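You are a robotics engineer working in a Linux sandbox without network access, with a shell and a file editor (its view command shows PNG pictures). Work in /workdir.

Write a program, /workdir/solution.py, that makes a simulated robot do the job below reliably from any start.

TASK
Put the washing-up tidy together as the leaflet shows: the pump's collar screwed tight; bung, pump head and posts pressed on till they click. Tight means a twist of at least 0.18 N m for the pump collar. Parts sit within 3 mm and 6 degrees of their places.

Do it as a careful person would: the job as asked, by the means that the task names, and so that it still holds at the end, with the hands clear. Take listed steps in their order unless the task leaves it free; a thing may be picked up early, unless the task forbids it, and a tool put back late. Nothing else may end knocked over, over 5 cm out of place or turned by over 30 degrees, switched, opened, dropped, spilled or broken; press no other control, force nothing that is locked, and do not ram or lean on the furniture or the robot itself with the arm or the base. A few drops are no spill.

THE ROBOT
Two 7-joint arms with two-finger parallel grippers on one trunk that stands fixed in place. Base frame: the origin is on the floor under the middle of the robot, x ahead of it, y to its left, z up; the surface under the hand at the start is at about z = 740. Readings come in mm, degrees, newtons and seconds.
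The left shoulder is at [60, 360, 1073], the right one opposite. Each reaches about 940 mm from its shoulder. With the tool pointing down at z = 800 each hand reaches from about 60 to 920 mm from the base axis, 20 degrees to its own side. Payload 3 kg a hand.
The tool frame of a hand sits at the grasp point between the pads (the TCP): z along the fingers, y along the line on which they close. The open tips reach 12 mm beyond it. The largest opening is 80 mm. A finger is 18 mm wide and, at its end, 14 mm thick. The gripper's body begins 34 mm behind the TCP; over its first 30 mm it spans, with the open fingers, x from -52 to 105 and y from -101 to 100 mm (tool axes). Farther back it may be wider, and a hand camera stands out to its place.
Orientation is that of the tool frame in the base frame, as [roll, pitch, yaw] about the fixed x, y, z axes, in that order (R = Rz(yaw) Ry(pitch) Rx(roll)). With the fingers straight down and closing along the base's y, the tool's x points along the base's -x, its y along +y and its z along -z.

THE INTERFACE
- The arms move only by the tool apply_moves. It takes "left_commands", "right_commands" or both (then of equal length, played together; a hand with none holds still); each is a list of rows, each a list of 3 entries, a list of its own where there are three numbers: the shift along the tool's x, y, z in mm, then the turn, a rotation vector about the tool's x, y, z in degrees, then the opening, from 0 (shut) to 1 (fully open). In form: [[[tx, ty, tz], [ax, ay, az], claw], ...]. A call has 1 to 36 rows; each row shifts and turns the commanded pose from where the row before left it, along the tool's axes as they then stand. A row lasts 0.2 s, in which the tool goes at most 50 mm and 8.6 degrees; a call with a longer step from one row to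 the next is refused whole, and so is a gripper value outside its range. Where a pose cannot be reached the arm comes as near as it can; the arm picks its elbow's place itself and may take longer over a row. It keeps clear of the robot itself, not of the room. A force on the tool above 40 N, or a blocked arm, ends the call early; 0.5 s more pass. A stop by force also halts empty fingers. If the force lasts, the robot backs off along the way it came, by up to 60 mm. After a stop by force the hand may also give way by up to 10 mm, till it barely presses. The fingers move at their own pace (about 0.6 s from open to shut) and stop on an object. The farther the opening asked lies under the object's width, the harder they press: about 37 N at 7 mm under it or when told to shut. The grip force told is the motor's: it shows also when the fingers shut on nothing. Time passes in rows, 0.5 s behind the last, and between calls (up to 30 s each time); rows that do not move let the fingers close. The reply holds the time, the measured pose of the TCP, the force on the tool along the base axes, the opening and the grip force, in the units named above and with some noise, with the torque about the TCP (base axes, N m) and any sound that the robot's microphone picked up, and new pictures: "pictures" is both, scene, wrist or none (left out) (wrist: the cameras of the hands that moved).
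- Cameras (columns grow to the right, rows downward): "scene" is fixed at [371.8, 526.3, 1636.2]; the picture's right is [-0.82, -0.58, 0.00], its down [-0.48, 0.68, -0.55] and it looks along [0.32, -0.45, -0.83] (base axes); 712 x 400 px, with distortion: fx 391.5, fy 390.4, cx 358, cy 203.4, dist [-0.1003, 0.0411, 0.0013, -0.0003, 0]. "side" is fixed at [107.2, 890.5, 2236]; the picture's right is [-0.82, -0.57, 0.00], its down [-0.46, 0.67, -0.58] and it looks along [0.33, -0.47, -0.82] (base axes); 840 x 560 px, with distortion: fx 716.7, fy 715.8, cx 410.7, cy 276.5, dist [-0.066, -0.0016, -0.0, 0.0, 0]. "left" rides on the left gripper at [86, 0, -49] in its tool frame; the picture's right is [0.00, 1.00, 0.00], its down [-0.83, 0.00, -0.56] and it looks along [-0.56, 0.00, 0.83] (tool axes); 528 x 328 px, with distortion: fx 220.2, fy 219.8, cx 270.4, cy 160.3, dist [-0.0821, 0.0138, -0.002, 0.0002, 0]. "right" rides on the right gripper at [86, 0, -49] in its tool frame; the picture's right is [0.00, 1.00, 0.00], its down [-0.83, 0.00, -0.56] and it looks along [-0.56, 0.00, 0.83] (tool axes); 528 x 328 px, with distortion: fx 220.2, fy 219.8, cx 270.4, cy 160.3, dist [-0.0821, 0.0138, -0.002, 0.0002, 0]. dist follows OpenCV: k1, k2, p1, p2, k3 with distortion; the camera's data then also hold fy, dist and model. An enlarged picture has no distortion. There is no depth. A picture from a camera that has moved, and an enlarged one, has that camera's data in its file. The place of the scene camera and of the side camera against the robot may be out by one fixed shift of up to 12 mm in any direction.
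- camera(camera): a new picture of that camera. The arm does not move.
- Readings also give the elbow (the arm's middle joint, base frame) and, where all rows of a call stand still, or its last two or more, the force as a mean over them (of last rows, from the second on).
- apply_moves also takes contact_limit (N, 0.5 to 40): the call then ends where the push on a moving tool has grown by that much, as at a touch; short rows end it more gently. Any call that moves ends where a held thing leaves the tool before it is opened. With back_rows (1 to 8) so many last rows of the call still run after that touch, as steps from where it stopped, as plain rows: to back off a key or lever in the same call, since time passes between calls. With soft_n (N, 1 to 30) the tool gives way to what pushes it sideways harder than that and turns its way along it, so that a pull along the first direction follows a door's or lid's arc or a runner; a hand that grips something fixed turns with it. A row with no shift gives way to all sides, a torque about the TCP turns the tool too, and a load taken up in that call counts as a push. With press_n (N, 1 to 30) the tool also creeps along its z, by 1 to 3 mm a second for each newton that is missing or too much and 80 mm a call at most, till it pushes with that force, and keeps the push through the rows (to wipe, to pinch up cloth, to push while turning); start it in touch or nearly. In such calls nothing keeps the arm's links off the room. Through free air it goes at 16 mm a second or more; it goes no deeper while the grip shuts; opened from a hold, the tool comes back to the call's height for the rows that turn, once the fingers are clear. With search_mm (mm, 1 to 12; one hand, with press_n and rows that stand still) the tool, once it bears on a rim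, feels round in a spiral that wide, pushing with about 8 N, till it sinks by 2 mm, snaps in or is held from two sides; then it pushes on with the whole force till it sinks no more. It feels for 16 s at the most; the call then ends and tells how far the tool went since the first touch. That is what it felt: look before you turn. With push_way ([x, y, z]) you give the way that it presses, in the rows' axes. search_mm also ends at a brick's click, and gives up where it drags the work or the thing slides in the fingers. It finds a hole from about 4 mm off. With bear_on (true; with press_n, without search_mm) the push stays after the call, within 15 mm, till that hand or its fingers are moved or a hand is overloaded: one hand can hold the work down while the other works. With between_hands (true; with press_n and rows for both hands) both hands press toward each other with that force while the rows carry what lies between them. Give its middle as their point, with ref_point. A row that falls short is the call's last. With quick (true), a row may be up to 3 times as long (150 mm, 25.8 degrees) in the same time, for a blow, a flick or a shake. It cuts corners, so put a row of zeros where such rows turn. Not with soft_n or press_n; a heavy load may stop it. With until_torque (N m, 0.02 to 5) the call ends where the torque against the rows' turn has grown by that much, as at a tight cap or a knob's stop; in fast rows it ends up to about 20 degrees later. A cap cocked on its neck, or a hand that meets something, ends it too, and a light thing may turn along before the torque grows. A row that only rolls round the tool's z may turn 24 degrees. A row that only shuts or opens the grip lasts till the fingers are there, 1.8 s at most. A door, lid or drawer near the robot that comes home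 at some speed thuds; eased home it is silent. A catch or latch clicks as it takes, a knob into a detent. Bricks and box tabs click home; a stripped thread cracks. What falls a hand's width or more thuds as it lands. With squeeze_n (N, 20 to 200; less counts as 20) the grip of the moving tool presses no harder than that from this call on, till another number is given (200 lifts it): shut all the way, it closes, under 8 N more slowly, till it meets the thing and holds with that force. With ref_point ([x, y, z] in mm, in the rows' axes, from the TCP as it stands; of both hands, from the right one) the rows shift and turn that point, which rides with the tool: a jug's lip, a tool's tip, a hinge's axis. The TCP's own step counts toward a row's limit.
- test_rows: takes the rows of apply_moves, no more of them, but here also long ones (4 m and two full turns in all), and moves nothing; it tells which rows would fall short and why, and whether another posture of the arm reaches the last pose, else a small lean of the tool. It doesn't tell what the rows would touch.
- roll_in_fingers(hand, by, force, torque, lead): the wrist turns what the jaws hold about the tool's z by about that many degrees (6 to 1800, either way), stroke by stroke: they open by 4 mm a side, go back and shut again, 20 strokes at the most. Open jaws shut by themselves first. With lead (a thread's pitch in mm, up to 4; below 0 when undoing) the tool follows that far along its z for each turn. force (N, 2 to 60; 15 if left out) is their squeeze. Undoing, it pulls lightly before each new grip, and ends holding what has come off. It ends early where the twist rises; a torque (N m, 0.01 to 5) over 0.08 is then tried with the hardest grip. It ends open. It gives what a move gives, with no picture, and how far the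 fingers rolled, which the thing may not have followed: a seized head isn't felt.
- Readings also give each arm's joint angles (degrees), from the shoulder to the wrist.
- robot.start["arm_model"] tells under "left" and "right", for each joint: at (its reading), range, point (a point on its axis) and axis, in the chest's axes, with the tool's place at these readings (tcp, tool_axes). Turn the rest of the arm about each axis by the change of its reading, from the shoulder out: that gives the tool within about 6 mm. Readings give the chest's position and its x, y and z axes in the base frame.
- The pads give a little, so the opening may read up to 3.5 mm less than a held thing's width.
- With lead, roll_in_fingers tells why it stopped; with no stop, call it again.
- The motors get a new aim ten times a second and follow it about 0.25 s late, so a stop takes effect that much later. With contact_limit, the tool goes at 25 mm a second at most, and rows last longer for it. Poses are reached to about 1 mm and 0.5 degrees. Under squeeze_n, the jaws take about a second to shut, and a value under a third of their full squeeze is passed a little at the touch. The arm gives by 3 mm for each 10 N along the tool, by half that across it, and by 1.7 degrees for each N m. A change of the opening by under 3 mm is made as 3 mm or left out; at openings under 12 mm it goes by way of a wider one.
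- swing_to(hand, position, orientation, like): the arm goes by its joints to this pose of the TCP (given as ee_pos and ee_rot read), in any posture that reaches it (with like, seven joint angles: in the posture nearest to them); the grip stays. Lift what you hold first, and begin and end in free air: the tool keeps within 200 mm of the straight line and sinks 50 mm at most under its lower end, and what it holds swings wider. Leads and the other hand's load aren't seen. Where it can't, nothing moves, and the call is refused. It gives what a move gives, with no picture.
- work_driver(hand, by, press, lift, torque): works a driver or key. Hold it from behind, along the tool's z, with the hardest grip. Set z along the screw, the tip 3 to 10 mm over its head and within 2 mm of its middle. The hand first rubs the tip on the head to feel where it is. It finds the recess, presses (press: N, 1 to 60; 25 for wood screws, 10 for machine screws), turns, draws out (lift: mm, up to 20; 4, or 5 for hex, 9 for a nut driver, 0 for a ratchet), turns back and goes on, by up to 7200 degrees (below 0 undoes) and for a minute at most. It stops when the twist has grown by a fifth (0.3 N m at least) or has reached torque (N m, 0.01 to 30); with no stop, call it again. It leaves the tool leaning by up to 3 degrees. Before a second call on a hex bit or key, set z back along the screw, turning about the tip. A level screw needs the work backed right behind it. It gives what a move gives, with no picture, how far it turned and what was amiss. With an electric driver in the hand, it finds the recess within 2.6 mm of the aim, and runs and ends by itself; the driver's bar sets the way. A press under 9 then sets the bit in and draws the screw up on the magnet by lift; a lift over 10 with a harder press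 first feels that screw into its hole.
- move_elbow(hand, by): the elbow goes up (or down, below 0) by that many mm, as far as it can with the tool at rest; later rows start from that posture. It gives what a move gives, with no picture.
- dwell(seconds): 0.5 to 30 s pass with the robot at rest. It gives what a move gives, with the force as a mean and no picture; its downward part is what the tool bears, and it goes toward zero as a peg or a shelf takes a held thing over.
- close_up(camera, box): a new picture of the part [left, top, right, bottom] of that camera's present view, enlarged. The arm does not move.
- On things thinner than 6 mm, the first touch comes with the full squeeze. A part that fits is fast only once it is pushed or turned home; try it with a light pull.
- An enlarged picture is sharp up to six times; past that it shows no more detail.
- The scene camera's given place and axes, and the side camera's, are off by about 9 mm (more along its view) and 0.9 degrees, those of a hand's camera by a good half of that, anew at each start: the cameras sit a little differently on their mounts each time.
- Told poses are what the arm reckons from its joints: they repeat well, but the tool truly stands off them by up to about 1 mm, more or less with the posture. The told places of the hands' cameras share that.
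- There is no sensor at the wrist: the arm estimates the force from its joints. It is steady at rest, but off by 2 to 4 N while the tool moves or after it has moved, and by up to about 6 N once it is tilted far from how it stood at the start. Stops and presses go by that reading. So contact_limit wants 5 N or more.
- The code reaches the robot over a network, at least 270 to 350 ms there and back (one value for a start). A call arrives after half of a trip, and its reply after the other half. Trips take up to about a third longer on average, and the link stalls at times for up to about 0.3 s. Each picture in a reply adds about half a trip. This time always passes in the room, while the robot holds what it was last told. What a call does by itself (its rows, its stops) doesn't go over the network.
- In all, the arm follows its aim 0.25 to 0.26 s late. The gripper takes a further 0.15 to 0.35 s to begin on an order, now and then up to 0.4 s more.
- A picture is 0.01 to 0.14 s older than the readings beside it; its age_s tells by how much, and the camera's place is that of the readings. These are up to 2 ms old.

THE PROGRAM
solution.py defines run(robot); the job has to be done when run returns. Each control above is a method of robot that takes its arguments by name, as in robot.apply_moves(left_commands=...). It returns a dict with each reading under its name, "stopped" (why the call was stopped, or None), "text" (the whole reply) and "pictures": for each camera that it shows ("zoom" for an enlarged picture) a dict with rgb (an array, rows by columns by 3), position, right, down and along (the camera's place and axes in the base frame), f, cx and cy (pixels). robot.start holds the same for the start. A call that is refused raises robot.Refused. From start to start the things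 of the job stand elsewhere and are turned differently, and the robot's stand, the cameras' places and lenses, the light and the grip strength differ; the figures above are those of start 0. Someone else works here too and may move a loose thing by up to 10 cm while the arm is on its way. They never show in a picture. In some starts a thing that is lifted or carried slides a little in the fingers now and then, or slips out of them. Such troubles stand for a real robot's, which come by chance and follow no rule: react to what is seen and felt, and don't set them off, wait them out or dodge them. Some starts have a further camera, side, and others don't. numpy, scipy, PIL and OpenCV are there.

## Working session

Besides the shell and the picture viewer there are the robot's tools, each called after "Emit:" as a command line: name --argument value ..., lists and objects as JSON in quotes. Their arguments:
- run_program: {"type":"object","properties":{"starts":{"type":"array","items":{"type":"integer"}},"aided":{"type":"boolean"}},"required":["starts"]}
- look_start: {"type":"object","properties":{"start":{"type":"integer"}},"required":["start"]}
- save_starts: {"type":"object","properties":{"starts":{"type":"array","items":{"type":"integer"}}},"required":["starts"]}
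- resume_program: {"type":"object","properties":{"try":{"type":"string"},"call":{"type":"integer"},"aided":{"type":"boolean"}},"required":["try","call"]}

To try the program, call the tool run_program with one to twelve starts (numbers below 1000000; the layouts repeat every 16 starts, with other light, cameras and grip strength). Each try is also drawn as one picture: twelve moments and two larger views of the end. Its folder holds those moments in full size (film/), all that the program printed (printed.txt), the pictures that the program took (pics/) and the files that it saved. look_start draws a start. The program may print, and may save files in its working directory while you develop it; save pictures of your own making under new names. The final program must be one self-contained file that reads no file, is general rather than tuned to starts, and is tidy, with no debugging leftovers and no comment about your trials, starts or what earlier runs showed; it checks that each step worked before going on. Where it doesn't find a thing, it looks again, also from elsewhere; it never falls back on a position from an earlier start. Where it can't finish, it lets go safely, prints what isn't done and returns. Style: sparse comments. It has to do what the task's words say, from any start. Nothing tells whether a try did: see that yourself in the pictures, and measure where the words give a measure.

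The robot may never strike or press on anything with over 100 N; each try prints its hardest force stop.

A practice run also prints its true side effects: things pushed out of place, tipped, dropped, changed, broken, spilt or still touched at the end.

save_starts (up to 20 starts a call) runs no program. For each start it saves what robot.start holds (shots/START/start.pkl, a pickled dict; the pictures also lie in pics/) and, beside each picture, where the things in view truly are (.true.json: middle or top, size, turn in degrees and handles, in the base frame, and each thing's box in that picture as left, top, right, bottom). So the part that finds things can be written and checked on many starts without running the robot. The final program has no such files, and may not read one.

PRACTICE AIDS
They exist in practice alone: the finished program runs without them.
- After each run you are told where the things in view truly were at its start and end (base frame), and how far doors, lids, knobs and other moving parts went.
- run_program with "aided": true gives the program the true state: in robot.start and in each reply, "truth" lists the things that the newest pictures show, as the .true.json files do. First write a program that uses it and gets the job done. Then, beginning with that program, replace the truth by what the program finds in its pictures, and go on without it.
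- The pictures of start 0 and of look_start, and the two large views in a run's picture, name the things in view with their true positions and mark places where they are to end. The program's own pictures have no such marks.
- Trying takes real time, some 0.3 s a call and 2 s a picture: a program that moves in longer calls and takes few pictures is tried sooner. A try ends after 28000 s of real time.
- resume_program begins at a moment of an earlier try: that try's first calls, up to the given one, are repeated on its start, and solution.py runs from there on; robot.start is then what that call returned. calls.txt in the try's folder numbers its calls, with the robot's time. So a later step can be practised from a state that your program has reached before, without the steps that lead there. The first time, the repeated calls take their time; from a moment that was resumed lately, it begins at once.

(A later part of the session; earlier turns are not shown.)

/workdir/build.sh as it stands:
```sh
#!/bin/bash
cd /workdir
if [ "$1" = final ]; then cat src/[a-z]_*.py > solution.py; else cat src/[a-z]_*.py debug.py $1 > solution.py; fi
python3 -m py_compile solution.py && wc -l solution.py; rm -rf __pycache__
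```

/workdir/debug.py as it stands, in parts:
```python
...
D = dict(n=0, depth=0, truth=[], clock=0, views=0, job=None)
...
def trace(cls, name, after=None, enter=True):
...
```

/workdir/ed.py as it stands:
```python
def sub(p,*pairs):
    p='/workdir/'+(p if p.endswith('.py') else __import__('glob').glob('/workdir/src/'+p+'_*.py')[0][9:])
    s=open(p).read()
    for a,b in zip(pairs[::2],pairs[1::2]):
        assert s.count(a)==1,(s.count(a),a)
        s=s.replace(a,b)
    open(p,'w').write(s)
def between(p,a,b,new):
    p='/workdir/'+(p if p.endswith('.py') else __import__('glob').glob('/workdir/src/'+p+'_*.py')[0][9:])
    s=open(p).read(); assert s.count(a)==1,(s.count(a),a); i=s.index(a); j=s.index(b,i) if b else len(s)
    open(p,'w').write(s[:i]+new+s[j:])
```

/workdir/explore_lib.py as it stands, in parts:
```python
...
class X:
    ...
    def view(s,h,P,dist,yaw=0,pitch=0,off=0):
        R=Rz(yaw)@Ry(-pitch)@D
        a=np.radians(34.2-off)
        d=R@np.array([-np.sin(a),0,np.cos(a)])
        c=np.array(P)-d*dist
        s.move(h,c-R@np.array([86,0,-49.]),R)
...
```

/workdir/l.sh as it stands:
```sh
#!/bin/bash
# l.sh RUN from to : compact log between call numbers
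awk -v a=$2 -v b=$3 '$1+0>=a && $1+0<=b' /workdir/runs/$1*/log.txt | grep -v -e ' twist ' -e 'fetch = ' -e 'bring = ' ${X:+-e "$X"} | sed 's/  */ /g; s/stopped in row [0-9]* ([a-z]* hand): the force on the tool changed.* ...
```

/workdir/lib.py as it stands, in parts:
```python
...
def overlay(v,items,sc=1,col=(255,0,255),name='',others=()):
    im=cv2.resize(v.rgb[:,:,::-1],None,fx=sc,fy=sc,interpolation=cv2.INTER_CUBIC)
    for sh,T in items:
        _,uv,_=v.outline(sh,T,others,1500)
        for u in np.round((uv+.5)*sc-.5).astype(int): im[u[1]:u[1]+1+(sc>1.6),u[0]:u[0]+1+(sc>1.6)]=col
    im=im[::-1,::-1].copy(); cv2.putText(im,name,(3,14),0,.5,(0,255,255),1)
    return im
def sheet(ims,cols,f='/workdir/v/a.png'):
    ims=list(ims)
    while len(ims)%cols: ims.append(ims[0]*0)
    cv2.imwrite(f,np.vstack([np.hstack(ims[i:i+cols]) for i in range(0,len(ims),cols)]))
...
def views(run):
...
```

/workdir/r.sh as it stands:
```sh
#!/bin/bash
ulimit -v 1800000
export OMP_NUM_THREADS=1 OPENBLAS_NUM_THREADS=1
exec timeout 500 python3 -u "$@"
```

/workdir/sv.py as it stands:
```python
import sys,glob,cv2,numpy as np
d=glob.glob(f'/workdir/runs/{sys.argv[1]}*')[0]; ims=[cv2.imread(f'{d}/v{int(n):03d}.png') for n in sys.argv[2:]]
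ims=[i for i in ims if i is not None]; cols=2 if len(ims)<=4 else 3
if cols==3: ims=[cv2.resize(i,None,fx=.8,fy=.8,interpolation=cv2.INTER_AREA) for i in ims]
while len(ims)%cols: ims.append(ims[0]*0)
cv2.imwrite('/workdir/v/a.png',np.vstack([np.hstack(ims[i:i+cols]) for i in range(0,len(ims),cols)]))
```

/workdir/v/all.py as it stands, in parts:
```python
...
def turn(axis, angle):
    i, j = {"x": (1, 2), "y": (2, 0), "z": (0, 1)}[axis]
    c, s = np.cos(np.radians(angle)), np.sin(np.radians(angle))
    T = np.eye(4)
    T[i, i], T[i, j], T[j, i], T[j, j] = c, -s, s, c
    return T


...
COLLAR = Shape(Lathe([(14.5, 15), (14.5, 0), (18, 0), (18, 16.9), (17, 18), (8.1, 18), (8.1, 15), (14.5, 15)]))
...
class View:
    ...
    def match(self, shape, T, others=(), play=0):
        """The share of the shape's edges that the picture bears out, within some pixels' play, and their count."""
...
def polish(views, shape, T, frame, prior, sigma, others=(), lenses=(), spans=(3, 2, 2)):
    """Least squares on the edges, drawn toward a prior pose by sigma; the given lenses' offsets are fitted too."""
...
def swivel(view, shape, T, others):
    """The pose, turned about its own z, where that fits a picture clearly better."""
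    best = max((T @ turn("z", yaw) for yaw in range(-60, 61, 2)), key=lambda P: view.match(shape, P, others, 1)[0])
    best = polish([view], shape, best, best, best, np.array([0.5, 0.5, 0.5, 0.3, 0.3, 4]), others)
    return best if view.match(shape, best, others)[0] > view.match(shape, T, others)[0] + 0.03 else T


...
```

View /workdir/v/a.png

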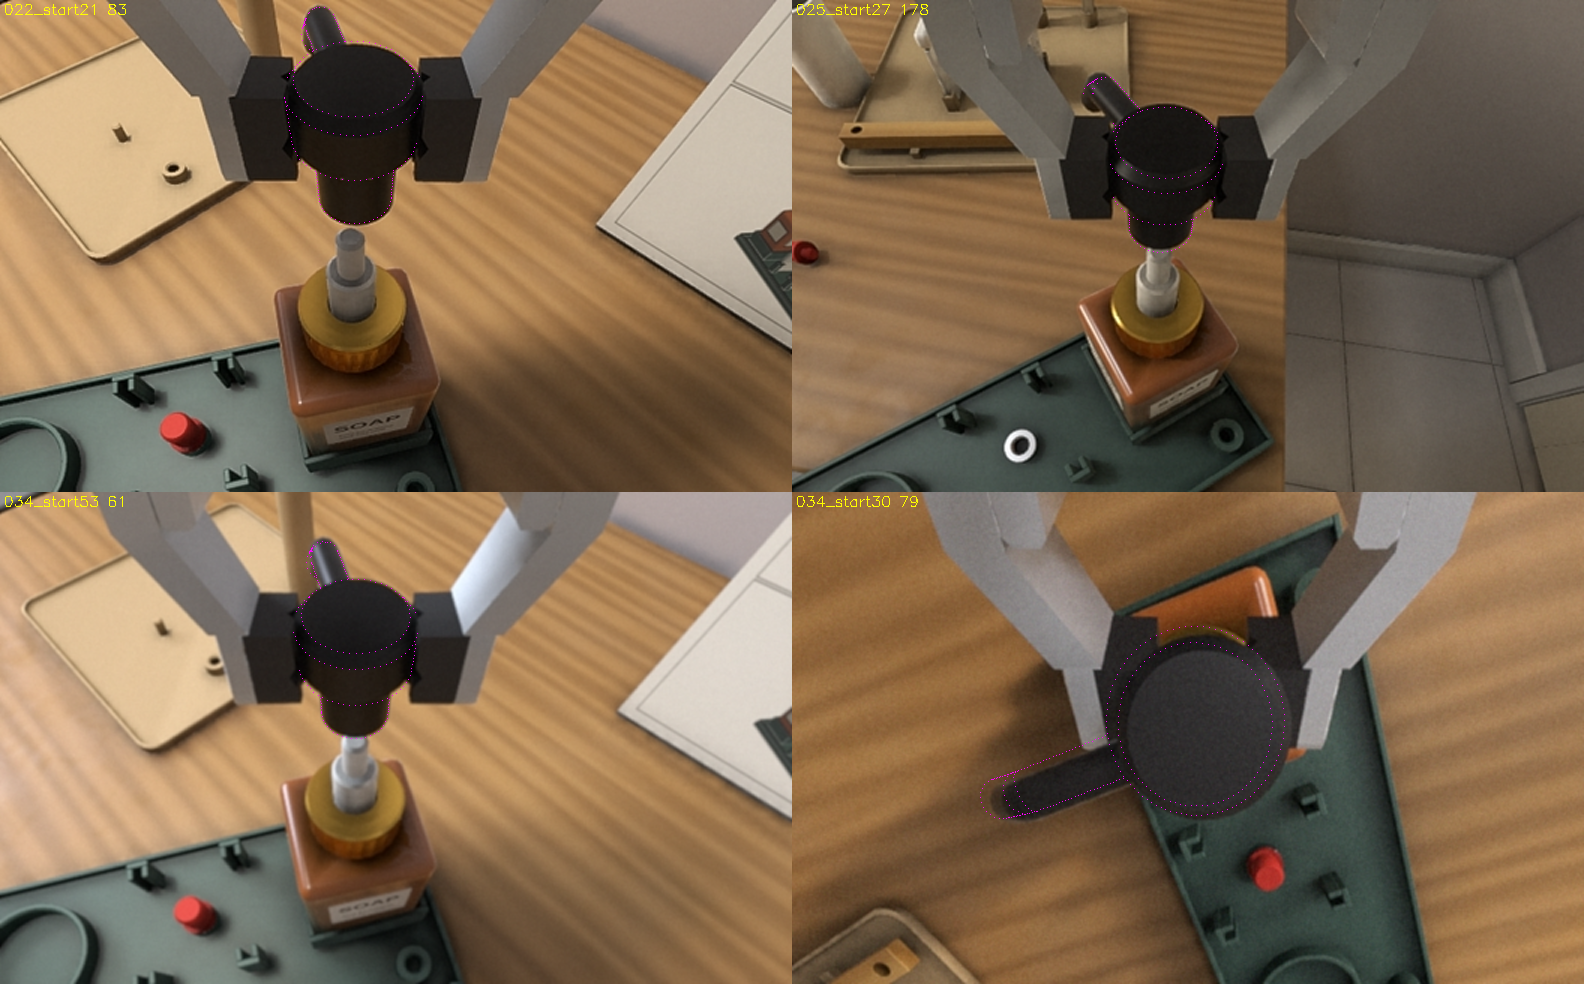

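```bash
cd /workdir && cat > e1.py <<'EOF'
from ed import *
between('c', 'def swivel(', 'class Lens:', '''def swivel(view, shape, T, others):
    """The pose, turned about its own z, where that fits a picture clearly better."""
    def worth(P, play=0):
        share, count = view.match(shape, P, others, play)
        return (share - 0.3) * count

    best = max((T @ turn("z", yaw) for yaw in range(-60, 61, 2)), key=lambda P: worth(P, 1))
    best = polish([view], shape, best, best, best, np.array([0.5, 0.5, 0.5, 0.3, 0.3, 4]), others)
    return best if worth(best) > worth(T) + 5 else T


''')
EOF
./r.sh e1.py && ./r.sh t2.py
```

```text
022_start20 67 held  -0.0 |   0.0/0.74   0.2/0.69  -0.6/0.73   0.3/0.77  -0.6/0.74 0.3s
022_start20 68 seat   0.0 |  -0.2/0.80  -0.3/0.81  -0.4/0.81  -0.3/0.81  -0.4/0.81 0.4s
022_start21 83 held   0.5 |   0.5/0.80   0.3/0.76  -0.4/0.77   0.3/0.77  -0.4/0.77 0.3s
022_start21 84 seat   0.7 |   0.6/0.78   0.4/0.79  -0.0/0.76   0.4/0.79  -0.0/0.76 0.3s
022_start23 66 held  -0.3 |  -0.2/0.70  -0.2/0.69   0.5/0.65  -0.2/0.70   0.5/0.66 0.3s
022_start23 67 seat   0.2 |   0.2/0.82   0.3/0.82   1.4/0.71   0.3/0.82   1.4/0.71 0.3s
022_start25 66 held  -0.2 |  -0.4/0.71  -0.4/0.70  -0.9/0.68  -0.4/0.69  -0.9/0.69 0.3s
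022_start25 67 seat   0.6 |   0.4/0.82   0.4/0.81   0.3/0.82   0.4/0.82   0.3/0.82 0.3s
025_start27 167 held   0.2 |   0.2/0.73   0.2/0.74  -0.7/0.60   0.2/0.74  -0.7/0.60 0.2s
025_start27 168 seat   0.2 |   0.2/0.77   0.3/0.77  -0.3/0.77   0.3/0.77  -0.1/0.77 0.2s
025_start27 173 held   0.6 |   0.4/0.84   0.3/0.83  -0.2/0.80   0.3/0.83  -0.2/0.80 0.3s
025_start27 174 seat  -3.6 |  56.5/0.12  53.0/0.12  55.9/0.13  37.3/0.07  82.7/0.17 0.2s
025_start27 175 held  -0.1 |  -0.2/0.81  -0.2/0.80  -0.8/0.75  -0.2/0.80  -0.8/0.75 0.2s
025_start27 176 seat  -0.1 |  -0.2/0.81  -0.2/0.81  -0.1/0.81  -0.2/0.81  -0.1/0.81 0.2s
025_start27 178 held   0.8 |  -0.9/0.81  -0.9/0.80  -0.7/0.80  -0.8/0.80  -0.7/0.80 0.3s
025_start27 179 seat   0.7 |   0.4/0.80   0.6/0.75  -0.4/0.78  -0.5/0.77  -0.4/0.78 0.3s
033_start29 64 held   0.8 |   0.5/0.71   1.1/0.65  -0.1/0.68   1.1/0.67  -0.1/0.67 0.3s
033_start29 65 seat  -0.1 |  -0.3/0.80  -0.4/0.79  -0.5/0.79  -0.4/0.79  -0.5/0.78 0.3s
034_start28 65 held   0.6 |   0.8/0.66   1.1/0.67   1.3/0.67   1.0/0.67  -0.5/0.66 0.3s
034_start28 66 seat   0.9 |   0.5/0.73  -0.3/0.78  -0.2/0.78   0.8/0.67  -0.3/0.78 0.3s
034_start30 79 held   0.0 |  -0.2/0.57  -3.9/0.31  -1.0/0.45  -0.0/0.66  -0.9/0.40 0.3s
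034_start30 80 seat -143.3 | -143.6/0.20 -147.7/0.12 -133.4/0.20 -163.7/0.16 -122.4/0.22 0.2s
034_start30 82 held   0.0 |   0.1/0.74   0.1/0.73  -0.6/0.73   0.1/0.73  -0.6/0.72 0.3s
034_start30 83 seat   2.0 |   0.1/0.78  -0.1/0.78  -0.2/0.77  -0.1/0.78  -0.2/0.77 0.3s
034_start31 67 held -10.0 |  -0.2/0.70  -0.2/0.70  -0.7/0.70  -0.4/0.69  -1.3/0.66 0.2s
034_start31 68 seat  -9.0 |   0.6/0.84   0.7/0.84   0.2/0.84   0.7/0.84   0.3/0.84 0.3s
034_start48 65 held   0.3 |   0.4/0.65   0.5/0.65  -0.7/0.62   0.1/0.67  -0.7/0.62 0.3s
034_start48 66 seat   0.9 |   0.7/0.86   0.7/0.86   0.5/0.85   0.7/0.86   0.5/0.85 0.5s
034_start53 61 held  -0.6 |  -0.4/0.58  -0.3/0.57  -0.1/0.58  -0.2/0.56  -0.1/0.57 0.3s
034_start53 62 seat   0.3 |   0.3/0.77   0.3/0.77   0.4/0.76   0.3/0.77   0.4/0.76 0.3s
034_start54 64 held   0.5 |   0.6/0.75   0.3/0.75   1.2/0.69   0.3/0.75   1.2/0.68 0.3s
034_start54 65 seat   0.6 |   0.3/0.86   0.4/0.85  -0.0/0.83   0.1/0.84  -0.0/0.83 0.3s
```

```bash
cd /workdir && cat drop.py
```

```text
DROPS = set(range(11))
RNG = np.random.default_rng(int(time.time()))
_insert, _follow = Job.insert, Arm.follow
def insert(self, arm, seat):
    k = [i for i, s in enumerate(LEAFLET_STEPS) if s is seat][0]
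    D["drop"] = k in DROPS; DROPS.discard(k)
    try: return _insert(self, arm, seat)
    finally: D["drop"] = False
def follow(self, route, pace=None):
    if not (D.get("drop") and self.load and np.linalg.norm((route[0] - route[-1])[:2]) > 60): return _follow(self, route, pace)
    D["drop"] = False
    poses = [T for a, b in zip(route, route[1:]) for T in self.leg(a, b, 30)]
    f = RNG.uniform(0.15, 0.7); d = np.array([np.linalg.norm(T[:2, 3] - route[0][:2]) for T in poses]); n = max(1, int(np.argmax(d > f * d.max())) - 2)
    self.play(poses[:max(0, n - 25)]); first = max(0, n - 25)
    rows = self.rows(poses[first:n + 4]); key = self.name + "_commands"
    for r in rows[key][n - first:]: r[2] = min(1, (self.width + 16) / 80)
    self.read(self.robot.apply_moves(**rows, pictures="none")); self.aim = self.at; self.opening = min(80, self.width)
    log("DROPPED", self.load.kind.name, show(self.at))
    self.stopped = "left the tool"; self.check_load()
Job.insert, Arm.follow = insert, follow
def assemble(self):
    for index in range(11):
        if index not in self.done and not self.attempt(functools.partial(self.fit_part, index), 12): log("GAVE UP", index)
    return False
Job.assemble = assemble
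```

```bash
cd /workdir && cat > skew.py <<'EOF'

_swivel = swivel
def swivel(view, shape, T, others):
    T = _swivel(view, shape, T, others)
    job = D["job"]
    return T @ turn("z", 9) if any(a.load for a in job.arms) and not job.turns else T
trace(Job, "straighten")
EOF
cat drop.py > dx.py; sed -i 's/^DROPS = .*/DROPS = set(range(11)) - {4}/' dx.py; cat skew.py >> dx.py; ./build.sh dx.py
```

```text
2218 solution.py
```

Emit:
run_program --starts '[26,27,20]' --aided true

```text
start 26: the program ran to its end; ended at 2659 s after 1509 calls; force stops 1, the hardest at 40 N; side effects: none; picture: runs/038_start26/film.png
truly, at the start (base frame, mm): tidy base middle [706.0, 94.0, 758.0], turned -35.0 degrees; square soap flask middle [917.0, 542.0, 788.0], turned 72.0 degrees; pump tube middle [825.0, 400.0, 809.0], turned -90.0 degrees; sponge divider middle [752.0, -194.0, 777.0], turned -87.0 degrees; sponge divider middle [757.0, -274.0, 777.0], turned -87.0 degrees; brush holder middle [484.0, -39.0, 779.0], turned 42.0 degrees; bamboo bar middle [673.0, -238.0, 758.0], turned -87.0 degrees; pump collar middle [789.0, 508.0, 754.0], turned -128.0 degrees; pump head middle [697.0, 475.0, 759.0], turned 26.0 degrees; drain bung middle [797.0, 449.0, 754.0], turned 59.0 degrees; rail post middle [866.0, -257.0, 827.0], turned -87.0 degrees; rail post middle [869.0, -312.0, 827.0], turned -87.0 degrees; pump insert middle [750.0, 450.0, 785.0], turned -90.0 degrees; rail insert middle [770.0, -233.0, 749.0], turned -87.0 degrees
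truly, at the end (base frame, mm): tidy base middle [572.0, 120.0, 758.0], turned 150.0 degrees; square soap flask middle [913.0, 568.0, 768.0], turned -108.0 degrees; pump tube middle [881.0, 466.0, 753.0], turned -109.0 degrees; sponge divider middle [599.0, 119.0, 785.0], turned -30.0 degrees; sponge divider middle [556.0, 144.0, 785.0], turned 150.0 degrees; brush holder middle [501.0, 174.0, 792.0], turned -58.0 degrees; bamboo bar middle [550.0, 83.0, 908.0], turned -30.0 degrees; pump collar middle [1001.0, 814.0, 749.0], turned 68.0 degrees; pump head middle [1001.0, 378.0, 754.0], turned 177.0 degrees; drain bung middle [578.0, 130.0, 767.0], turned 13.0 degrees; rail post middle [460.0, 137.0, 836.0], turned -60.0 degrees; rail post middle [641.0, 31.0, 836.0], turned 15.0 degrees
n: the flask lies where neither hand can take it
Trying again: the flask lies where neither hand can take it
Trying again: the flask lies where neither hand can take it
Trying again: the flask lies where neither hand can take it
Trying again: the flask lies where neither hand can take it
Trying again: the flask lies where neither hand can take it
Trying again: the flask lies where neither hand can take it
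Trying again: the flask lies where neither hand can take it
Trying again: the tube slipped out of the fingers
Trying again: the left arm fell short of its aim
Trying again: the left arm fell short of its aim
Trying again: the left arm fell short of its aim
Trying again: the left arm fell short of its aim
Trying again: the left arm fell short of its aim
Trying again: the left arm fell short of its aim
Trying again: the left arm fell short of its aim
Trying again: the left arm fell short of its aim
Trying again: the left arm fell short of its aim
Trying again: the left arm fell short of its aim
Trying again: the left arm fell short of its aim
Trying again: the collar slipped out of the fingers
Trying again: the collar is not seen in its place
Trying again: the collar was not found
Trying again: the collar was not found
Trying again: the collar was not found
Trying again: the collar was not found
Trying again: the collar was not found
Trying again: the collar was not found
Trying again: the collar was not found
Trying again: the collar was not found
Trying again: no hand can reach the head
Trying again: no hand can reach the head
Trying again: no hand can reach the head
Trying again: no hand can reach the head
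Trying again: no hand can reach the head
Trying again: no hand can reach the head
Trying again: no hand can reach the head
Trying again: no hand can reach the head
Trying again: no hand can reach the head
Trying again: no hand can reach the head
Trying again: no hand can reach the head
Trying again: no hand can reach the head
Trying again: the divider slipped out of the fingers
Trying again: the divider slipped out of the fingers
Trying again: the cup slipped out of the fingers
Trying again: the post slipped out of the fingers
Trying again: the bar slipped out of the fingers
Trying again: the post was not where it had been seen
Trying again: the post slipped out of the fingers
Trying again: the base is not where it was
Trying again: the bar slipped out of the fingers
Trying again: the bar slipped out of the fingers
Not done: flask, tube, collar, head.

start 27: the program ran to its end; ended at 2022 s after 1021 calls; force stops 0; side effects: none; picture: runs/038_start27/film.png
truly, at the start (base frame, mm): tidy base middle [685.0, 154.0, 758.0], turned 147.0 degrees; square soap flask middle [887.0, 205.0, 788.0], turned -151.0 degrees; pump tube middle [825.0, 400.0, 809.0], turned -90.0 degrees; sponge divider middle [694.0, -162.0, 777.0], turned -79.0 degrees; sponge divider middle [709.0, -241.0, 777.0], turned -79.0 degrees; brush holder middle [676.0, -50.0, 779.0], turned 161.0 degrees; bamboo bar middle [621.0, -217.0, 758.0], turned -79.0 degrees; pump collar middle [707.0, 509.0, 754.0], turned -113.0 degrees; pump head middle [697.0, 445.0, 759.0], turned -90.0 degrees; drain bung middle [801.0, 446.0, 754.0], turned -90.0 degrees; rail post middle [815.0, -210.0, 827.0], turned -79.0 degrees; rail post middle [826.0, -264.0, 827.0], turned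 -79.0 degrees; rail insert middle [716.0, -199.0, 749.0], turned -79.0 degrees; pump insert middle [750.0, 450.0, 785.0], turned -90.0 degrees
truly, at the end (base frame, mm): tidy base middle [492.0, 101.0, 758.0], turned -90.0 degrees; square soap flask middle [480.0, 189.0, 801.0], turned -1.0 degrees; pump tube middle [480.0, 189.0, 827.0], turned 166.0 degrees; sponge divider middle [481.0, 76.0, 785.0], turned 90.0 degrees; sponge divider middle [481.0, 126.0, 785.0], turned 90.0 degrees; brush holder middle [480.0, 13.0, 792.0], turned 94.0 degrees; bamboo bar middle [534.0, 100.0, 908.0], turned -90.0 degrees; pump collar middle [480.0, 189.0, 847.0], turned -177.0 degrees; pump head middle [467.0, 189.0, 887.0], turned -89.0 degrees; drain bung middle [480.0, 101.0, 767.0], turned 134.0 degrees; rail post middle [534.0, 206.0, 836.0], turned 4.0 degrees; rail post middle [534.0, -4.0, 836.0], turned -59.0 degrees
Trying again: the bung slipped out of the fingers
Trying again: the flask slipped out of the fingers
Trying again: the tube slipped out of the fingers
Trying again: the flask is not where it was
Trying again: the collar slipped out of the fingers
Trying again: the divider slipped out of the fingers
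Trying again: the divider slipped out of the fingers
Trying again: the cup slipped out of the fingers
Trying again: the post slipped out of the fingers
Trying again: the post slipped out of the fingers
Trying again: the post does not click, so it has to be turned end for end
Trying again: the bar slipped out of the fingers
The tidy is assembled.

start 20: the program ran to its end; ended at 3617 s after 2124 calls; force stops 0; side effects: none; picture: runs/038_start20/film.png
truly, at the start (base frame, mm): tidy base middle [605.0, 200.0, 758.0], turned 52.0 degrees; square soap flask middle [891.0, 578.0, 788.0], turned 57.0 degrees; pump tube middle [721.0, 454.0, 809.0], turned -88.0 degrees; sponge divider middle [615.0, -104.0, 777.0], turned -90.0 degrees; sponge divider middle [616.0, -184.0, 777.0], turned -90.0 degrees; brush holder middle [705.0, -84.0, 784.0], turned -90.0 degrees; bamboo bar middle [560.0, -30.0, 755.0], turned -154.0 degrees; pump collar middle [612.0, 560.0, 754.0], turned -88.0 degrees; pump head middle [591.0, 494.0, 759.0], turned -88.0 degrees; drain bung middle [696.0, 495.0, 754.0], turned -1.0 degrees; rail post middle [726.0, -173.0, 827.0], turned -90.0 degrees; rail post middle [726.0, -228.0, 827.0], turned -90.0 degrees; rail insert middle [631.0, -144.0, 749.0], turned -90.0 degrees; red tape gun middle [454.0, 1019.0, 769.0], turned 10.0 degrees
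truly, at the end (base frame, mm): tidy base middle [530.0, 156.0, 758.0], turned 179.0 degrees; square soap flask middle [619.0, 166.0, 801.0], turned -91.0 degrees; pump tube middle [618.0, 166.0, 827.0], turned -114.0 degrees; sponge divider middle [505.0, 169.0, 785.0], turned 179.0 degrees; sponge divider middle [555.0, 168.0, 785.0], turned -1.0 degrees; brush holder middle [441.0, 170.0, 792.0], turned 161.0 degrees; bamboo bar middle [529.0, 115.0, 908.0], turned -1.0 degrees; pump collar middle [735.0, 300.0, 749.0], turned -103.0 degrees; pump head middle [617.0, 179.0, 887.0], turned -175.0 degrees; drain bung middle [530.0, 168.0, 767.0], turned 28.0 degrees; rail post middle [634.0, 112.0, 836.0], turned -121.0 degrees; rail post middle [424.0, 116.0, 836.0], turned 120.0 degrees; pump insert middle [644.0, 501.0, 785.0], turned -88.0 degrees
Trying again: the bung slipped out of the fingers
Trying again: the flask slipped out of the fingers
Trying again: the tube slipped out of the fingers
Trying again: the collar slipped out of the fingers
Trying again: the collar was not where it had been seen
Trying again: the collar does not go into its place
Trying again: the collar does not go into its place
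Trying again: the collar does not go into its place
Trying again: the collar does not go into its place
Trying again: the collar does not go into its place
Trying again: the collar does not go into its place
Trying again: the collar does not go into its place
Trying again: the collar does not go into its place
Trying again: the collar does not go into its place
Trying again: the left arm cannot get to [755. 251. 803.]
Trying again: the divider slipped out of the fingers
Trying again: the divider slipped out of the fingers
Trying again: the cup slipped out of the fingers
Trying again: the cup was not where it had been seen
Trying again: the post slipped out of the fingers
Trying again: the post slipped out of the fingers
Trying again: the post does not click, so it has to be turned end for end
Trying again: the right arm fell short of its aim
Trying again: the hand missed the post
Trying again: the bar was not where it had been seen
Trying again: the bar slipped out of the fingers
Trying again: the base is not where it was
Trying again: the base is not where it was
Not done: collar.
```

```bash
cd /workdir && grep -e 'head' runs/038_start27/log.txt | sed 's/  */ /g' | cut -c1-170 | tail -4; echo; grep -n -e TROUBLE -e DROPPED -e 'GAVE' runs/038_start20/log.txt | sed 's/  */ /g' | cut -c1-110 | sed -n '7,12p;19,50p'; n=$(grep 'DROPPED collar' runs/038_start20/log.txt | awk '{print $1}'); X='~ apply' ./l.sh 038_start20 $n $((n+75)) 190
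```

```text
 509 1048 sight = True head<710.0 445.4 745.0 t0.0 y-89.9> truth-est [ 0. -0.4 0. ] tilt 0 dyaw -0.1 
 518 1062 insert left head
 521 1068 inspect = v98 head<480.3 189.2 910.9 t0.3 y-89.8> held [ 0. -0. 0. 0. 0. 0.] m 0.33 truth-est [-0.3 -0.2 0. ] tilt 1 dyaw -0.2 
 533 1088 height = 0.04 head<480.2 189.2 873.0 t0.0 y-89.3> m 0.82 truth-est [-0.2 -0.1 -0. ] tilt 0 dyaw 0.3 

264: 360 662 DROPPED collar <615.8 276.0 900.9 t0.4 y158.7>
265: 360 662 TROUBLE the collar slipped out of the fingers
276: 375 692 TROUBLE the collar was not where it had been seen
316: 493 854 TROUBLE the collar does not go into its place
349: 607 1016 TROUBLE the collar does not go into its place
382: 721 1181 TROUBLE the collar does not go into its place
632:1502 2379 TROUBLE the left arm cannot get to [755. 251. 803.]
633:1502 2379 GAVE UP 3
672:1545 2463 DROPPED divider <601.2 -38.7 847.4 t15.8 y-111.7>
673:1545 2463 TROUBLE the divider slipped out of the fingers
728:1615 2603 DROPPED divider <478.1 -86.5 838.0 t26.0 y-32.5>
729:1615 2603 TROUBLE the divider slipped out of the fingers
785:1687 2740 DROPPED cup <624.0 -6.0 857.0 t7.6 y112.8>
786:1687 2740 TROUBLE the cup slipped out of the fingers
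797:1702 2771 TROUBLE the cup was not where it had been seen
834:1740 2850 DROPPED post <664.5 3.9 989.0 t0.1 y-91.9>
835:1740 2850 TROUBLE the post slipped out of the fingers
894:1815 2998 DROPPED post <438.9 252.4 890.8 t41.6 y157.1>
895:1815 2998 TROUBLE the post slipped out of the fingers
936:1870 3111 TROUBLE the post does not click, so it has to be turned end for end
951:1891 3159 TROUBLE the right arm fell short of its aim
972:1935 3242 TROUBLE the hand missed the post
1006:1977 3332 TROUBLE the bar was not where it had been seen
1019:1991 3364 DROPPED bar <553.2 38.4 924.4 t2.5 y88.2>
1020:1991 3364 TROUBLE the bar slipped out of the fingers
1056:2047 3469 TROUBLE the base is not where it was
1071:2069 3517 TROUBLE the base is not where it was
360 662 DROPPED collar <615.8 276.0 900.9 t0.4 y158.7>
360 662 TROUBLE the collar slipped out of the fingers
360 662 seek collar<616.1 276.0 882.2 t0.4 y68.6>
366 671 search = (0.88 <630.9 384.8 763.0 t0.0 y7.5>) collar 
366 671 fit_part 3
366 671 fetch collar
366 671 fitting = (Move(14.9 left w36 <630.9 384.8 762.0 t49.0 y127.5> -> <480.0 323.7 762.0 t74.0 y-9.0>) False) [4s]
366 671 pick collar<630.9 384.8 763.0 t0.0 y7.5> Move(14.9 left w36 <630.9 384.8 762.0 t49.0 y127.5> -> <480.0 323.7 762.0 t74.0 y-9.0>)
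369 682 refit collar 0.45/0.64 moved [-1.1 -2.2 -0. 0. 0. -0. ]
369 682 sight = False collar<630.9 384.8 763.0 t0.0 y7.5> truth-est [0.1 0.2 1. ] tilt 158 dyaw -1.5 
369 682 seek collar<630.9 384.8 763.0 t0.0 y7.5>
375 692 search = (0.85 <629.7 386.9 745.0 t0.0 y7.5>) collar 
375 692 TROUBLE the collar was not where it had been seen
375 692 fit_part 3
375 692 fetch collar
375 692 fitting = (Move(1.0 left w36 <629.7 386.9 763.5 t0.0 y157.5> -> <618.7 172.7 847.0 t0.0 y-44.5>) True) 
375 692 pick collar<629.7 386.9 745.0 t0.0 y7.5> Move(1.0 left w36 <629.7 386.9 763.5 t0.0 y157.5> -> <618.7 172.7 847.0 t0.0 y-44.5>)
378 697 refit collar 0.36/0.42 moved [-1.8 -1.4 -0. 0. 0. 0. ]
378 697 sight = True collar<629.7 386.9 745.0 t0.0 y7.5> truth-est [ 1.3 -1.9 1. ] tilt 158 dyaw -1.5 
387 713 pick = None w 38.2 j [-25 34 21 121 -24 29 -9] 
387 713 insert left collar
387 713 bring left (<618.7 172.7 847.0 t0.0 y-179.5>) 64
390 720 inspect = v83 collar<619.0 172.8 909.6 t0.4 y-89.6> held [ 0. 0. 0. -0. 0. -0.] m 0.17 truth-est [-1.1 -1.7 1.4] tilt 156 dyaw 0.6 
390 720 refit flask 0.89/0.38 moved [0.1 0.2 0. 0. 0. 0.4]
390 720 sight = True flask<618.9 173.0 753.0 t0.1 y0.4> truth-est [ 0.2 -0.9 -0.8] tilt 0 dyaw 0.6 
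399 732 inspect = v84 collar<619.6 173.5 889.5 t0.2 y-89.6> held [ 0. 0. 0. -0. -0. -0.] m 0.17 truth-est [-0.5 -1.6 1.5] tilt 156 dyaw 0.6 
399 732 refit flask 0.91/0.41 moved [-0.2 0.3 0. -0. 0. 0. ]
399 732 sight = True flask<618.7 173.3 753.0 t0.1 y0.4> truth-est [ 0.3 -1.2 -0.8] tilt 0 dyaw 0.6 
```

```bash
cd /workdir && grep -n -e 'View' -e 'sight' runs/038_start20/log.txt | sed -n '1,2p' >/dev/null; cat > t3.py <<'EOF'
from lib import *
ims=[]
V,L=views('038_start20')
for n in (77,78,79,81,82,83):
    v=V[n]; v.lens.offset=v.d['offset']; ims.append(overlay(v,[(COLLAR,T) for k,T in v.d['things'] if k=='collar'],1.2,name=f'{n}'))
sheet(ims,3)
EOF
./r.sh t3.py; X='~ apply' ./l.sh 038_start20 1870 2124 170 | grep -v -e 'fit_part' | cut -c1-170 | head -90
```

```text
1870 3111 height = -0.70 post<425.0 114.9 753.8 t0.1 y-105.2> m 0.80 truth-est [ 1. 1. -1.3] tilt 180 dyaw -4.8 
1870 3111 TROUBLE the post does not click, so it has to be turned end for end
1870 3111 fetch post
1870 3111 fitting = (Move(21.6 right w13 <434.0 109.9 888.8 t45.0 y-30.3> -> <368.5 330.0 746.5 t90.0 y-90.0>) False) [3s]
1870 3111 pick post<425.1 115.1 916.8 t0.1 y-105.2> Move(21.6 right w13 <434.0 109.9 888.8 t45.0 y-30.3> -> <368.5 330.0 746.5 t90.0 y-90.0>)
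1875 3127 refit post 0.72/0.58 moved [-0.3 0.8 -0.4 -0.1 0.2 0. ]
1875 3127 sight = True post<424.4 115.5 917.2 t0.3 y-105.2> truth-est [ 1.8 0.8 -1.7] tilt 180 dyaw -4.8 
1884 3142 pick = None w 11.7 j [ 3 38 43 106 20 61 -120] 
1884 3142 set_down right (<368.5 330.0 746.5 t90.0 y-90.0>)
1884 3142 bring right (<368.5 330.0 746.5 t90.0 y-90.0>) 32
1887 3150 inspect = v185 post<368.7 329.1 779.8 t82.7 y-88.0> held [ 0.8 0.1 0. -6.8 -1.9 0.1] m 0.75 truth-est [ 2.4 1.8 10.6] tilt 90 dyaw -1.0 
1891 3159 TROUBLE the right arm fell short of its aim
1891 3159 fetch post
1891 3159 fitting = (None True) 
1898 3176 refit post 0.78/0.46 moved [ 5.9 1.5 -1.1 -1.1 -0.1 -165.4]
1898 3176 sight = True post<367.8 324.6 743.1 t89.7 y89.1> truth-est [2.7 0.7 3.3] tilt 90 dyaw -0.1 
1906 3192 seek post<367.8 324.6 743.1 t89.7 y89.1>
1914 3207 search = (0.94 <345.5 357.5 749.5 t88.8 y88.3>) post [2s]
1914 3207 fetch post
1914 3207 fitting = (Move(9.0 left w13 <480.2 353.4 762.6 t43.8 y178.3> -> <424.5 115.3 754.5 t0.0 y-44.9>) True) 
1914 3207 pick post<345.5 357.5 749.5 t88.8 y88.3> Move(9.0 left w13 <480.2 353.4 762.6 t43.8 y178.3> -> <424.5 115.3 754.5 t0.0 y-44.9>)
1917 3214 refit post 0.77/0.41 moved [ 5.3 -0.1 4.7 0. -0.5 -0. ]
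1917 3214 sight = True post<350.4 362.7 749.5 t88.8 y87.8> truth-est [-0.8 2.5 -5.2] tilt 90 dyaw 0.2 
1927 3229 seek post<350.4 362.7 749.5 t88.8 y87.8>
1935 3242 search = (0.92 <344.7 357.2 748.7 t88.6 y88.4>) post [3s]
1935 3242 TROUBLE the hand missed the post
1935 3242 fetch post
1935 3242 fitting = (Move(11.9 left w13 <479.3 353.4 762.3 t26.6 y178.4> -> <424.5 115.3 754.5 t0.0 y-104.9>) True) 
1935 3242 pick post<344.7 357.2 748.7 t88.6 y88.4> Move(11.9 left w13 <479.3 353.4 762.3 t26.6 y178.4> -> <424.5 115.3 754.5 t0.0 y-104.9>)
1938 3249 refit post 0.88/0.39 moved [ 5.8 -0.1 3.5 -0. -1. -0. ]
1938 3249 sight = True post<348.3 362.9 748.7 t88.6 y87.4> truth-est [ 1.3 2.8 -4.8] tilt 90 dyaw 0.6 
1947 3264 pick = None w 11.2 j [-103 -82 103 125 70 92 -48] 
1947 3264 insert left post
1947 3264 bring left (<424.5 115.3 754.5 t0.0 y-179.9>) 36
1951 3276 inspect = v193 post<422.0 112.8 790.3 t1.5 y-104.8> held [ 2.7 -1.6 -1.1 0.2 -1.4 -0. ] m 0.87 truth-est [-2.3 0. 3.2] tilt 2 dyaw -0.2 
1951 3276 refit base 0.83/0.00 moved [-1.2 -0.6 0. 0. 0. -0.2]
1951 3276 sight = True base<530.5 158.2 740.0 t0.0 y179.9> truth-est [ 0.5 -0.2 -0.5] tilt 0 dyaw 0.1 
1958 3287 press left 0.63 28
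1960 3291 press = True 
1960 3291 insert = True 
1962 3295 secure 9
1963 3295 height = -0.19 post<425.4 115.9 754.3 t0.1 y-104.9> m 0.89 truth-est [-0.4 -0.1 0.2] tilt 0 dyaw -0.1 
1963 3295 fetch bar
1963 3295 fitting = (Move(2.1 left w18 <596.9 -12.2 765.1 t0.6 y25.8> -> <530.5 116.2 903.0 t0.0 y179.9>) True) 
1963 3295 pick bar<559.2 -30.7 748.6 t0.6 y25.8> Move(2.1 left w18 <596.9 -12.2 765.1 t0.6 y25.8> -> <530.5 116.2 903.0 t0.0 y179.9>)
1969 3314 refit bar 0.39/0.40 moved [-2.2 -5.5 -0.1 0. -0. 4.2]
1969 3314 sight = False bar<559.2 -30.7 748.6 t0.6 y25.8> truth-est [-2.1 0.6 0.4] tilt 0 dyaw 8.2 
1969 3314 seek bar<559.2 -30.7 748.6 t0.6 y25.8>
1977 3332 search = (1.18 <557.9 -32.1 747.0 t6.7 y34.0>) bar [3s]
1977 3332 TROUBLE the bar was not where it had been seen
1977 3332 fetch bar
1977 3332 fitting = (Move(2.4 left w18 <591.6 -7.0 763.3 t6.7 y34.0> -> <530.5 116.2 903.0 t0.0 y179.9>) True) 
1977 3332 pick bar<557.9 -32.1 747.0 t6.7 y34.0> Move(2.4 left w18 <591.6 -7.0 763.3 t6.7 y34.0> -> <530.5 116.2 903.0 t0.0 y179.9>)
1980 3343 refit bar 0.94/0.57 moved [-0.3 1.4 0.6 2.9 0.4 0. ]
1980 3343 sight = True bar<556.8 -31.1 747.5 t3.8 y34.0> truth-est [0.4 0.7 1.6] tilt 0 dyaw -0.0 
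1989 3359 pick = None w 17.2 j [ -87 -81 107 101 87 71 -152] 
1989 3359 insert left bar
1989 3359 bring left (<530.5 116.2 903.0 t0.0 y179.9>) 38.50
1991 3364 DROPPED bar <553.2 38.4 924.4 t2.5 y88.2>
1991 3364 TROUBLE the bar slipped out of the fingers
1991 3364 seek bar<552.3 -4.0 909.3 t2.8 y88.2>
1999 3378 search = (1.16 <524.0 -9.5 757.8 t79.8 y-124.9>) bar [3s]
1999 3378 fetch bar
1999 3378 fitting = (None True) 
2002 3385 refit bar 0.96/0.78 moved [ 0.1 -0.3 -0.1 -5.3 0.1 0.3]
2002 3385 sight = True bar<524.1 -9.6 757.5 t85.2 y-124.8> truth-est [-0.2 1.2 -0. ] tilt 93 dyaw -0.2 
2012 3402 seek bar<524.1 -9.6 757.5 t85.2 y-124.8>
2020 3418 search = (1.18 <522.9 -7.5 750.3 t13.7 y52.0>) bar [3s]
2020 3418 fetch bar
2020 3418 fitting = (Move(2.8 right w18 <495.9 -38.7 762.0 t13.7 y-128.0> -> <530.5 116.2 903.0 t0.0 y179.9>) True) 
2020 3418 pick bar<522.9 -7.5 750.3 t13.7 y52.0> Move(2.8 right w18 <495.9 -38.7 762.0 t13.7 y-128.0> -> <530.5 116.2 903.0 t0.0 y179.9>)
2025 3431 refit bar 0.89/0.71 moved [-0. 0.6 0.2 0.3 0.6 0.1]
2025 3431 sight = True bar<522.4 -7.1 750.4 t13.7 y52.0> truth-est [ 0.3 0.9 -2.3] tilt 5 dyaw 0.0 
2034 3445 pick = None w 17.4 j [ 54 30 -15 126 -13 27 0] 
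2034 3445 insert right bar
2034 3445 bring right (<530.5 116.2 903.0 t0.0 y179.9>) 38.50
2038 3456 inspect = v205 bar<528.2 115.1 941.9 t1.8 y179.8> held [ 2. 0.2 -0. 0. -1.9 -0. ] m 0.93 truth-est [ 1.6 -0.2 -0.9] tilt 1 dyaw 0.2 
2038 3456 refit base 0.53/0.34 moved [ 2.8 0.9 0. 0. 0. -1.1]
2038 3456 sight = True base<527.7 157.3 740.0 t0.0 y178.8> truth-est [ 2.3 0.7 -0.5] tilt 0 dyaw 1.2 
2047 3469 inspect = v206 bar<525.7 114.9 919.5 t0.3 y178.9> held [ 1.9 0.4 -0.1 0. -2.1 0. ] m 0.95 truth-est [ 1.3 0.1 -0.5] tilt 0 dyaw 0.1 
2047 3469 refit base 0.48/0.33 moved [ 0.5 0.2 0. 0. 0. -0.2]
2047 3469 sight = False base<527.7 157.3 740.0 t0.0 y178.8> truth-est [ 2.3 0.7 -0.5] tilt 0 dyaw 1.2 
2047 3469 TROUBLE the base is not where it was
2047 3469 seek base<527.7 157.3 740.0 t0.0 y178.8>
2055 3488 search = (0.86 <529.8 156.4 740.0 t0.0 y179.1>) base [5s]
2055 3488 insert right bar
2055 3488 bring right (<529.1 114.4 903.0 t0.0 y179.1>) 38.50
2060 3504 inspect = v209 bar<531.1 114.7 940.4 t0.2 y178.5> held [ 1.7 0.5 -0.2 0. -2.2 -0.1] m 0.93 truth-est [ 0.9 0.3 -0.4] tilt 0 dyaw 0.5 
2060 3504 refit base 0.51/0.32 moved [ 2.1 -0.8 0. 0. 0. -0.5]
2060 3504 sight = True base<527.7 157.2 740.0 t0.0 y178.5> truth-est [ 2.3 0.8 -0.5] tilt 0 dyaw 1.5 
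```

View /workdir/v/a.png

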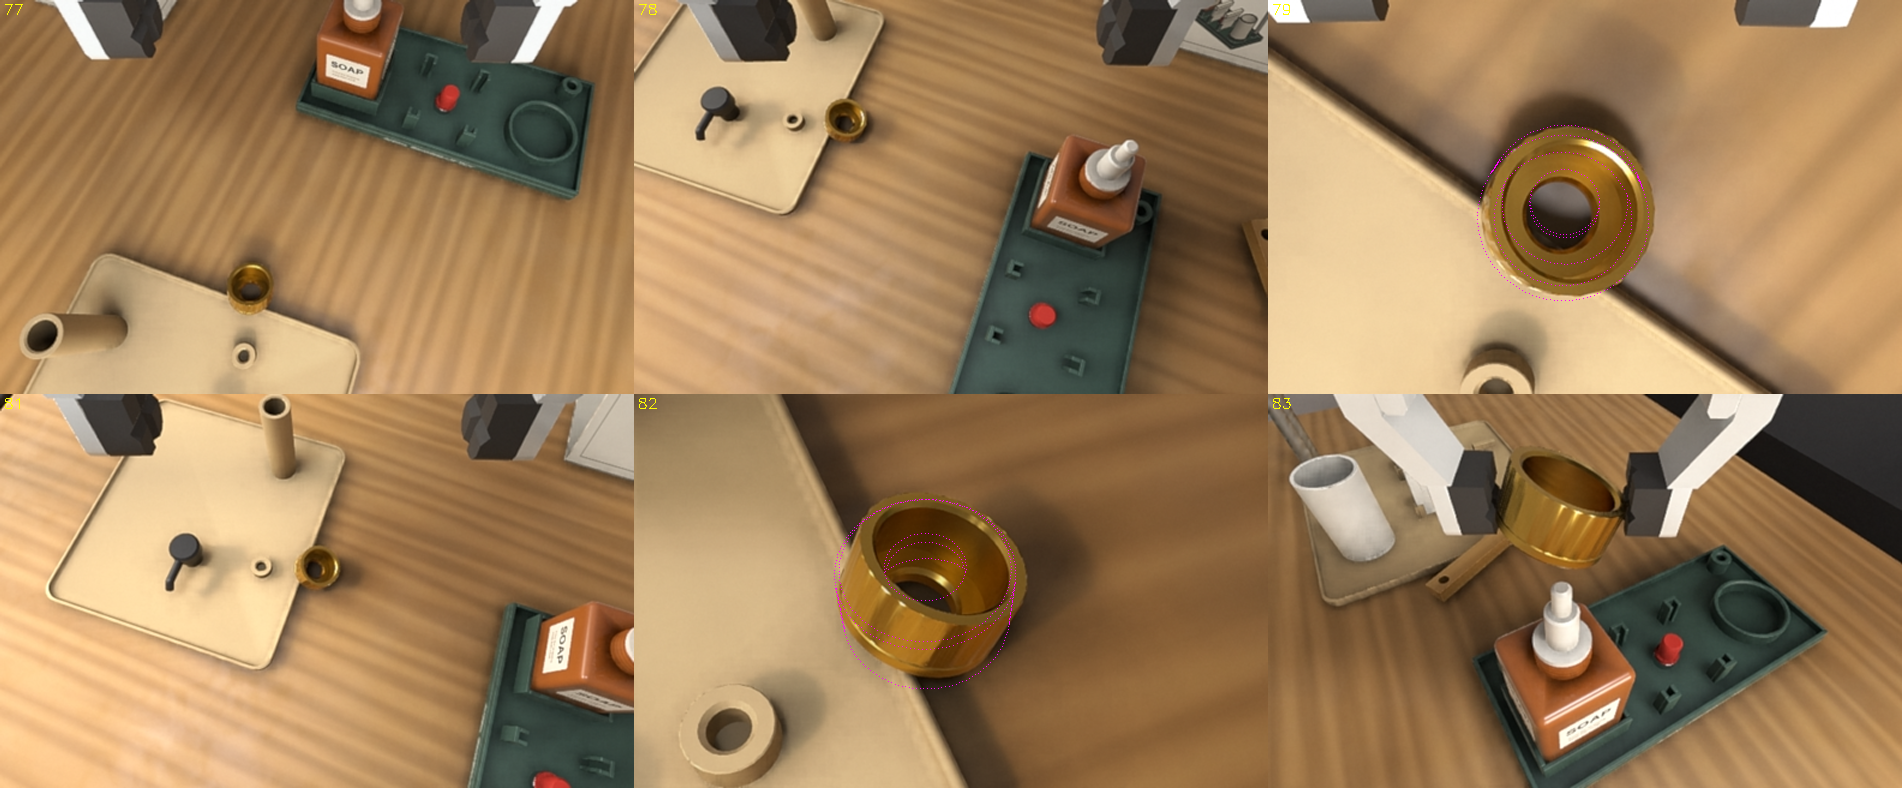

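```bash
cd /workdir && n=$(grep 'DROPPED flask' runs/038_start26/log.txt | awk '{print $1}'); X='~ apply' ./l.sh 038_start26 $n $((n+16)) 190 | head -12; n=$(grep 'DROPPED tube' runs/038_start26/log.txt | awk '{print $1}'); ./l.sh 038_start26 $n $((n+22)) 190| head -24; grep -h 'inspect =' runs/0[23]*/log.txt | sed 's/.*= v[0-9]* //; s/<.* m / /' | awk '{k[$1]=k[$1]" "$2} END{for(n in k) print n, k[n]}' | python3 -c "
import sys
for l in sys.stdin:
    p=l.split(); v=sorted(map(float,p[1:])); print(p[0],len(v),v[:14])"; ./r.sh sv.py 038_start20 205 206 209 193
```

```text
254 467 DROPPED flask <860.4 445.1 983.4 t19.6 y179.5>
254 467 TROUBLE the flask slipped out of the fingers
254 467 seek flask<851.2 448.8 884.3 t5.9 y50.2>
260 475 search = (1.12 <897.5 521.2 767.8 t89.4 y162.5>) flask 
260 475 fit_part 1
260 475 fetch flask
260 475 fitting = (None True) [2s]
260 475 pick collar<788.8 506.2 745.0 t0.0 y7.5> Move(0.0 left w36 <788.8 506.2 763.5 t0.0 y142.5> -> <675.0 240.0 740.0 t0.0 y45.0>)
263 483 refit collar 0.85/0.76 moved [-0.9 2.5 -0. 0. 0. 0. ]
263 483 sight = True collar<787.6 508.6 745.0 t0.0 y7.5> truth-est [ 1.4 -0.6 0. ] tilt 0 dyaw -0.5 
354 638 ~ apply [871. 505.4 966.3] F [-1.0, 0.4, 0.7] T 0.34 w 29.8 thud 
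354 638 DROPPED tube <871.0 505.4 966.3 t27.1 y152.4>
354 638 TROUBLE the tube slipped out of the fingers
354 638 seek tube<859.2 511.1 866.0 t8.8 y47.1>
360 644 search = (1.05 <826.2 464.7 752.2 t89.1 y77.2>) tube 
360 644 fit_part 2
360 644 fetch tube
360 644 fitting = (None True) 
363 654 refit tube 0.82/0.76 moved [ 0.8 -1.1 1. -0.9 0. 0. ]
363 654 sight = True tube<827.3 465.2 751.1 t88.2 y77.2> truth-est [ 0.2 -0.9 -0. ] tilt 88 dyaw -5.2 
369 662 ~ apply 8 [840.4 489.8 773.4] F [1.0, 0.4, 0.8] T 0.19 w 0.0 
370 664 ~ apply 9 [852. 479.5 774.1] F [0.6, 0.1, -0.2] T -0.03 w 0.0 
371 666 TROUBLE the left arm fell short of its aim
371 666 seek tube<827.3 465.2 751.1 t88.2 y77.2>
bung 62 [0.06, 0.09, 0.18, 0.2, 0.23, 0.24, 0.53, 0.54, 0.57, 0.57, 0.57, 0.59, 0.61, 0.62]
divider 48 [0.15, 0.75, 0.78, 0.78, 0.78, 0.81, 0.81, 0.82, 0.82, 0.82, 0.83, 0.84, 0.85, 0.85]
flask 23 [0.74, 0.8, 0.84, 0.85, 0.85, 0.85, 0.86, 0.86, 0.86, 0.87, 0.87, 0.87, 0.87, 0.89]
base 19 [0.67, 0.68, 0.69, 0.69, 0.7, 0.74, 0.74, 0.75, 0.76, 0.76, 0.79, 0.79, 0.8, 0.8]
tube 29 [0.67, 0.7, 0.71, 0.71, 0.71, 0.73, 0.74, 0.74, 0.75, 0.76, 0.76, 0.76, 0.77, 0.78]
cup 21 [0.22, 0.76, 0.83, 0.85, 0.86, 0.87, 0.88, 0.9, 0.91, 0.92, 0.93, 0.93, 0.93, 0.94]
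post 61 [0.61, 0.64, 0.65, 0.66, 0.66, 0.68, 0.7, 0.71, 0.71, 0.72, 0.72, 0.73, 0.74, 0.74]
head 21 [0.33, 0.43, 0.53, 0.53, 0.56, 0.58, 0.62, 0.65, 0.66, 0.7, 0.71, 0.71, 0.73, 0.73]
bar 36 [0.78, 0.8, 0.8, 0.84, 0.85, 0.86, 0.87, 0.89, 0.89, 0.9, 0.91, 0.91, 0.91, 0.91]
collar 54 [0.15, 0.17, 0.17, 0.19, 0.2, 0.21, 0.22, 0.23, 0.24, 0.26, 0.26, 0.46, 0.48, 0.49]
```

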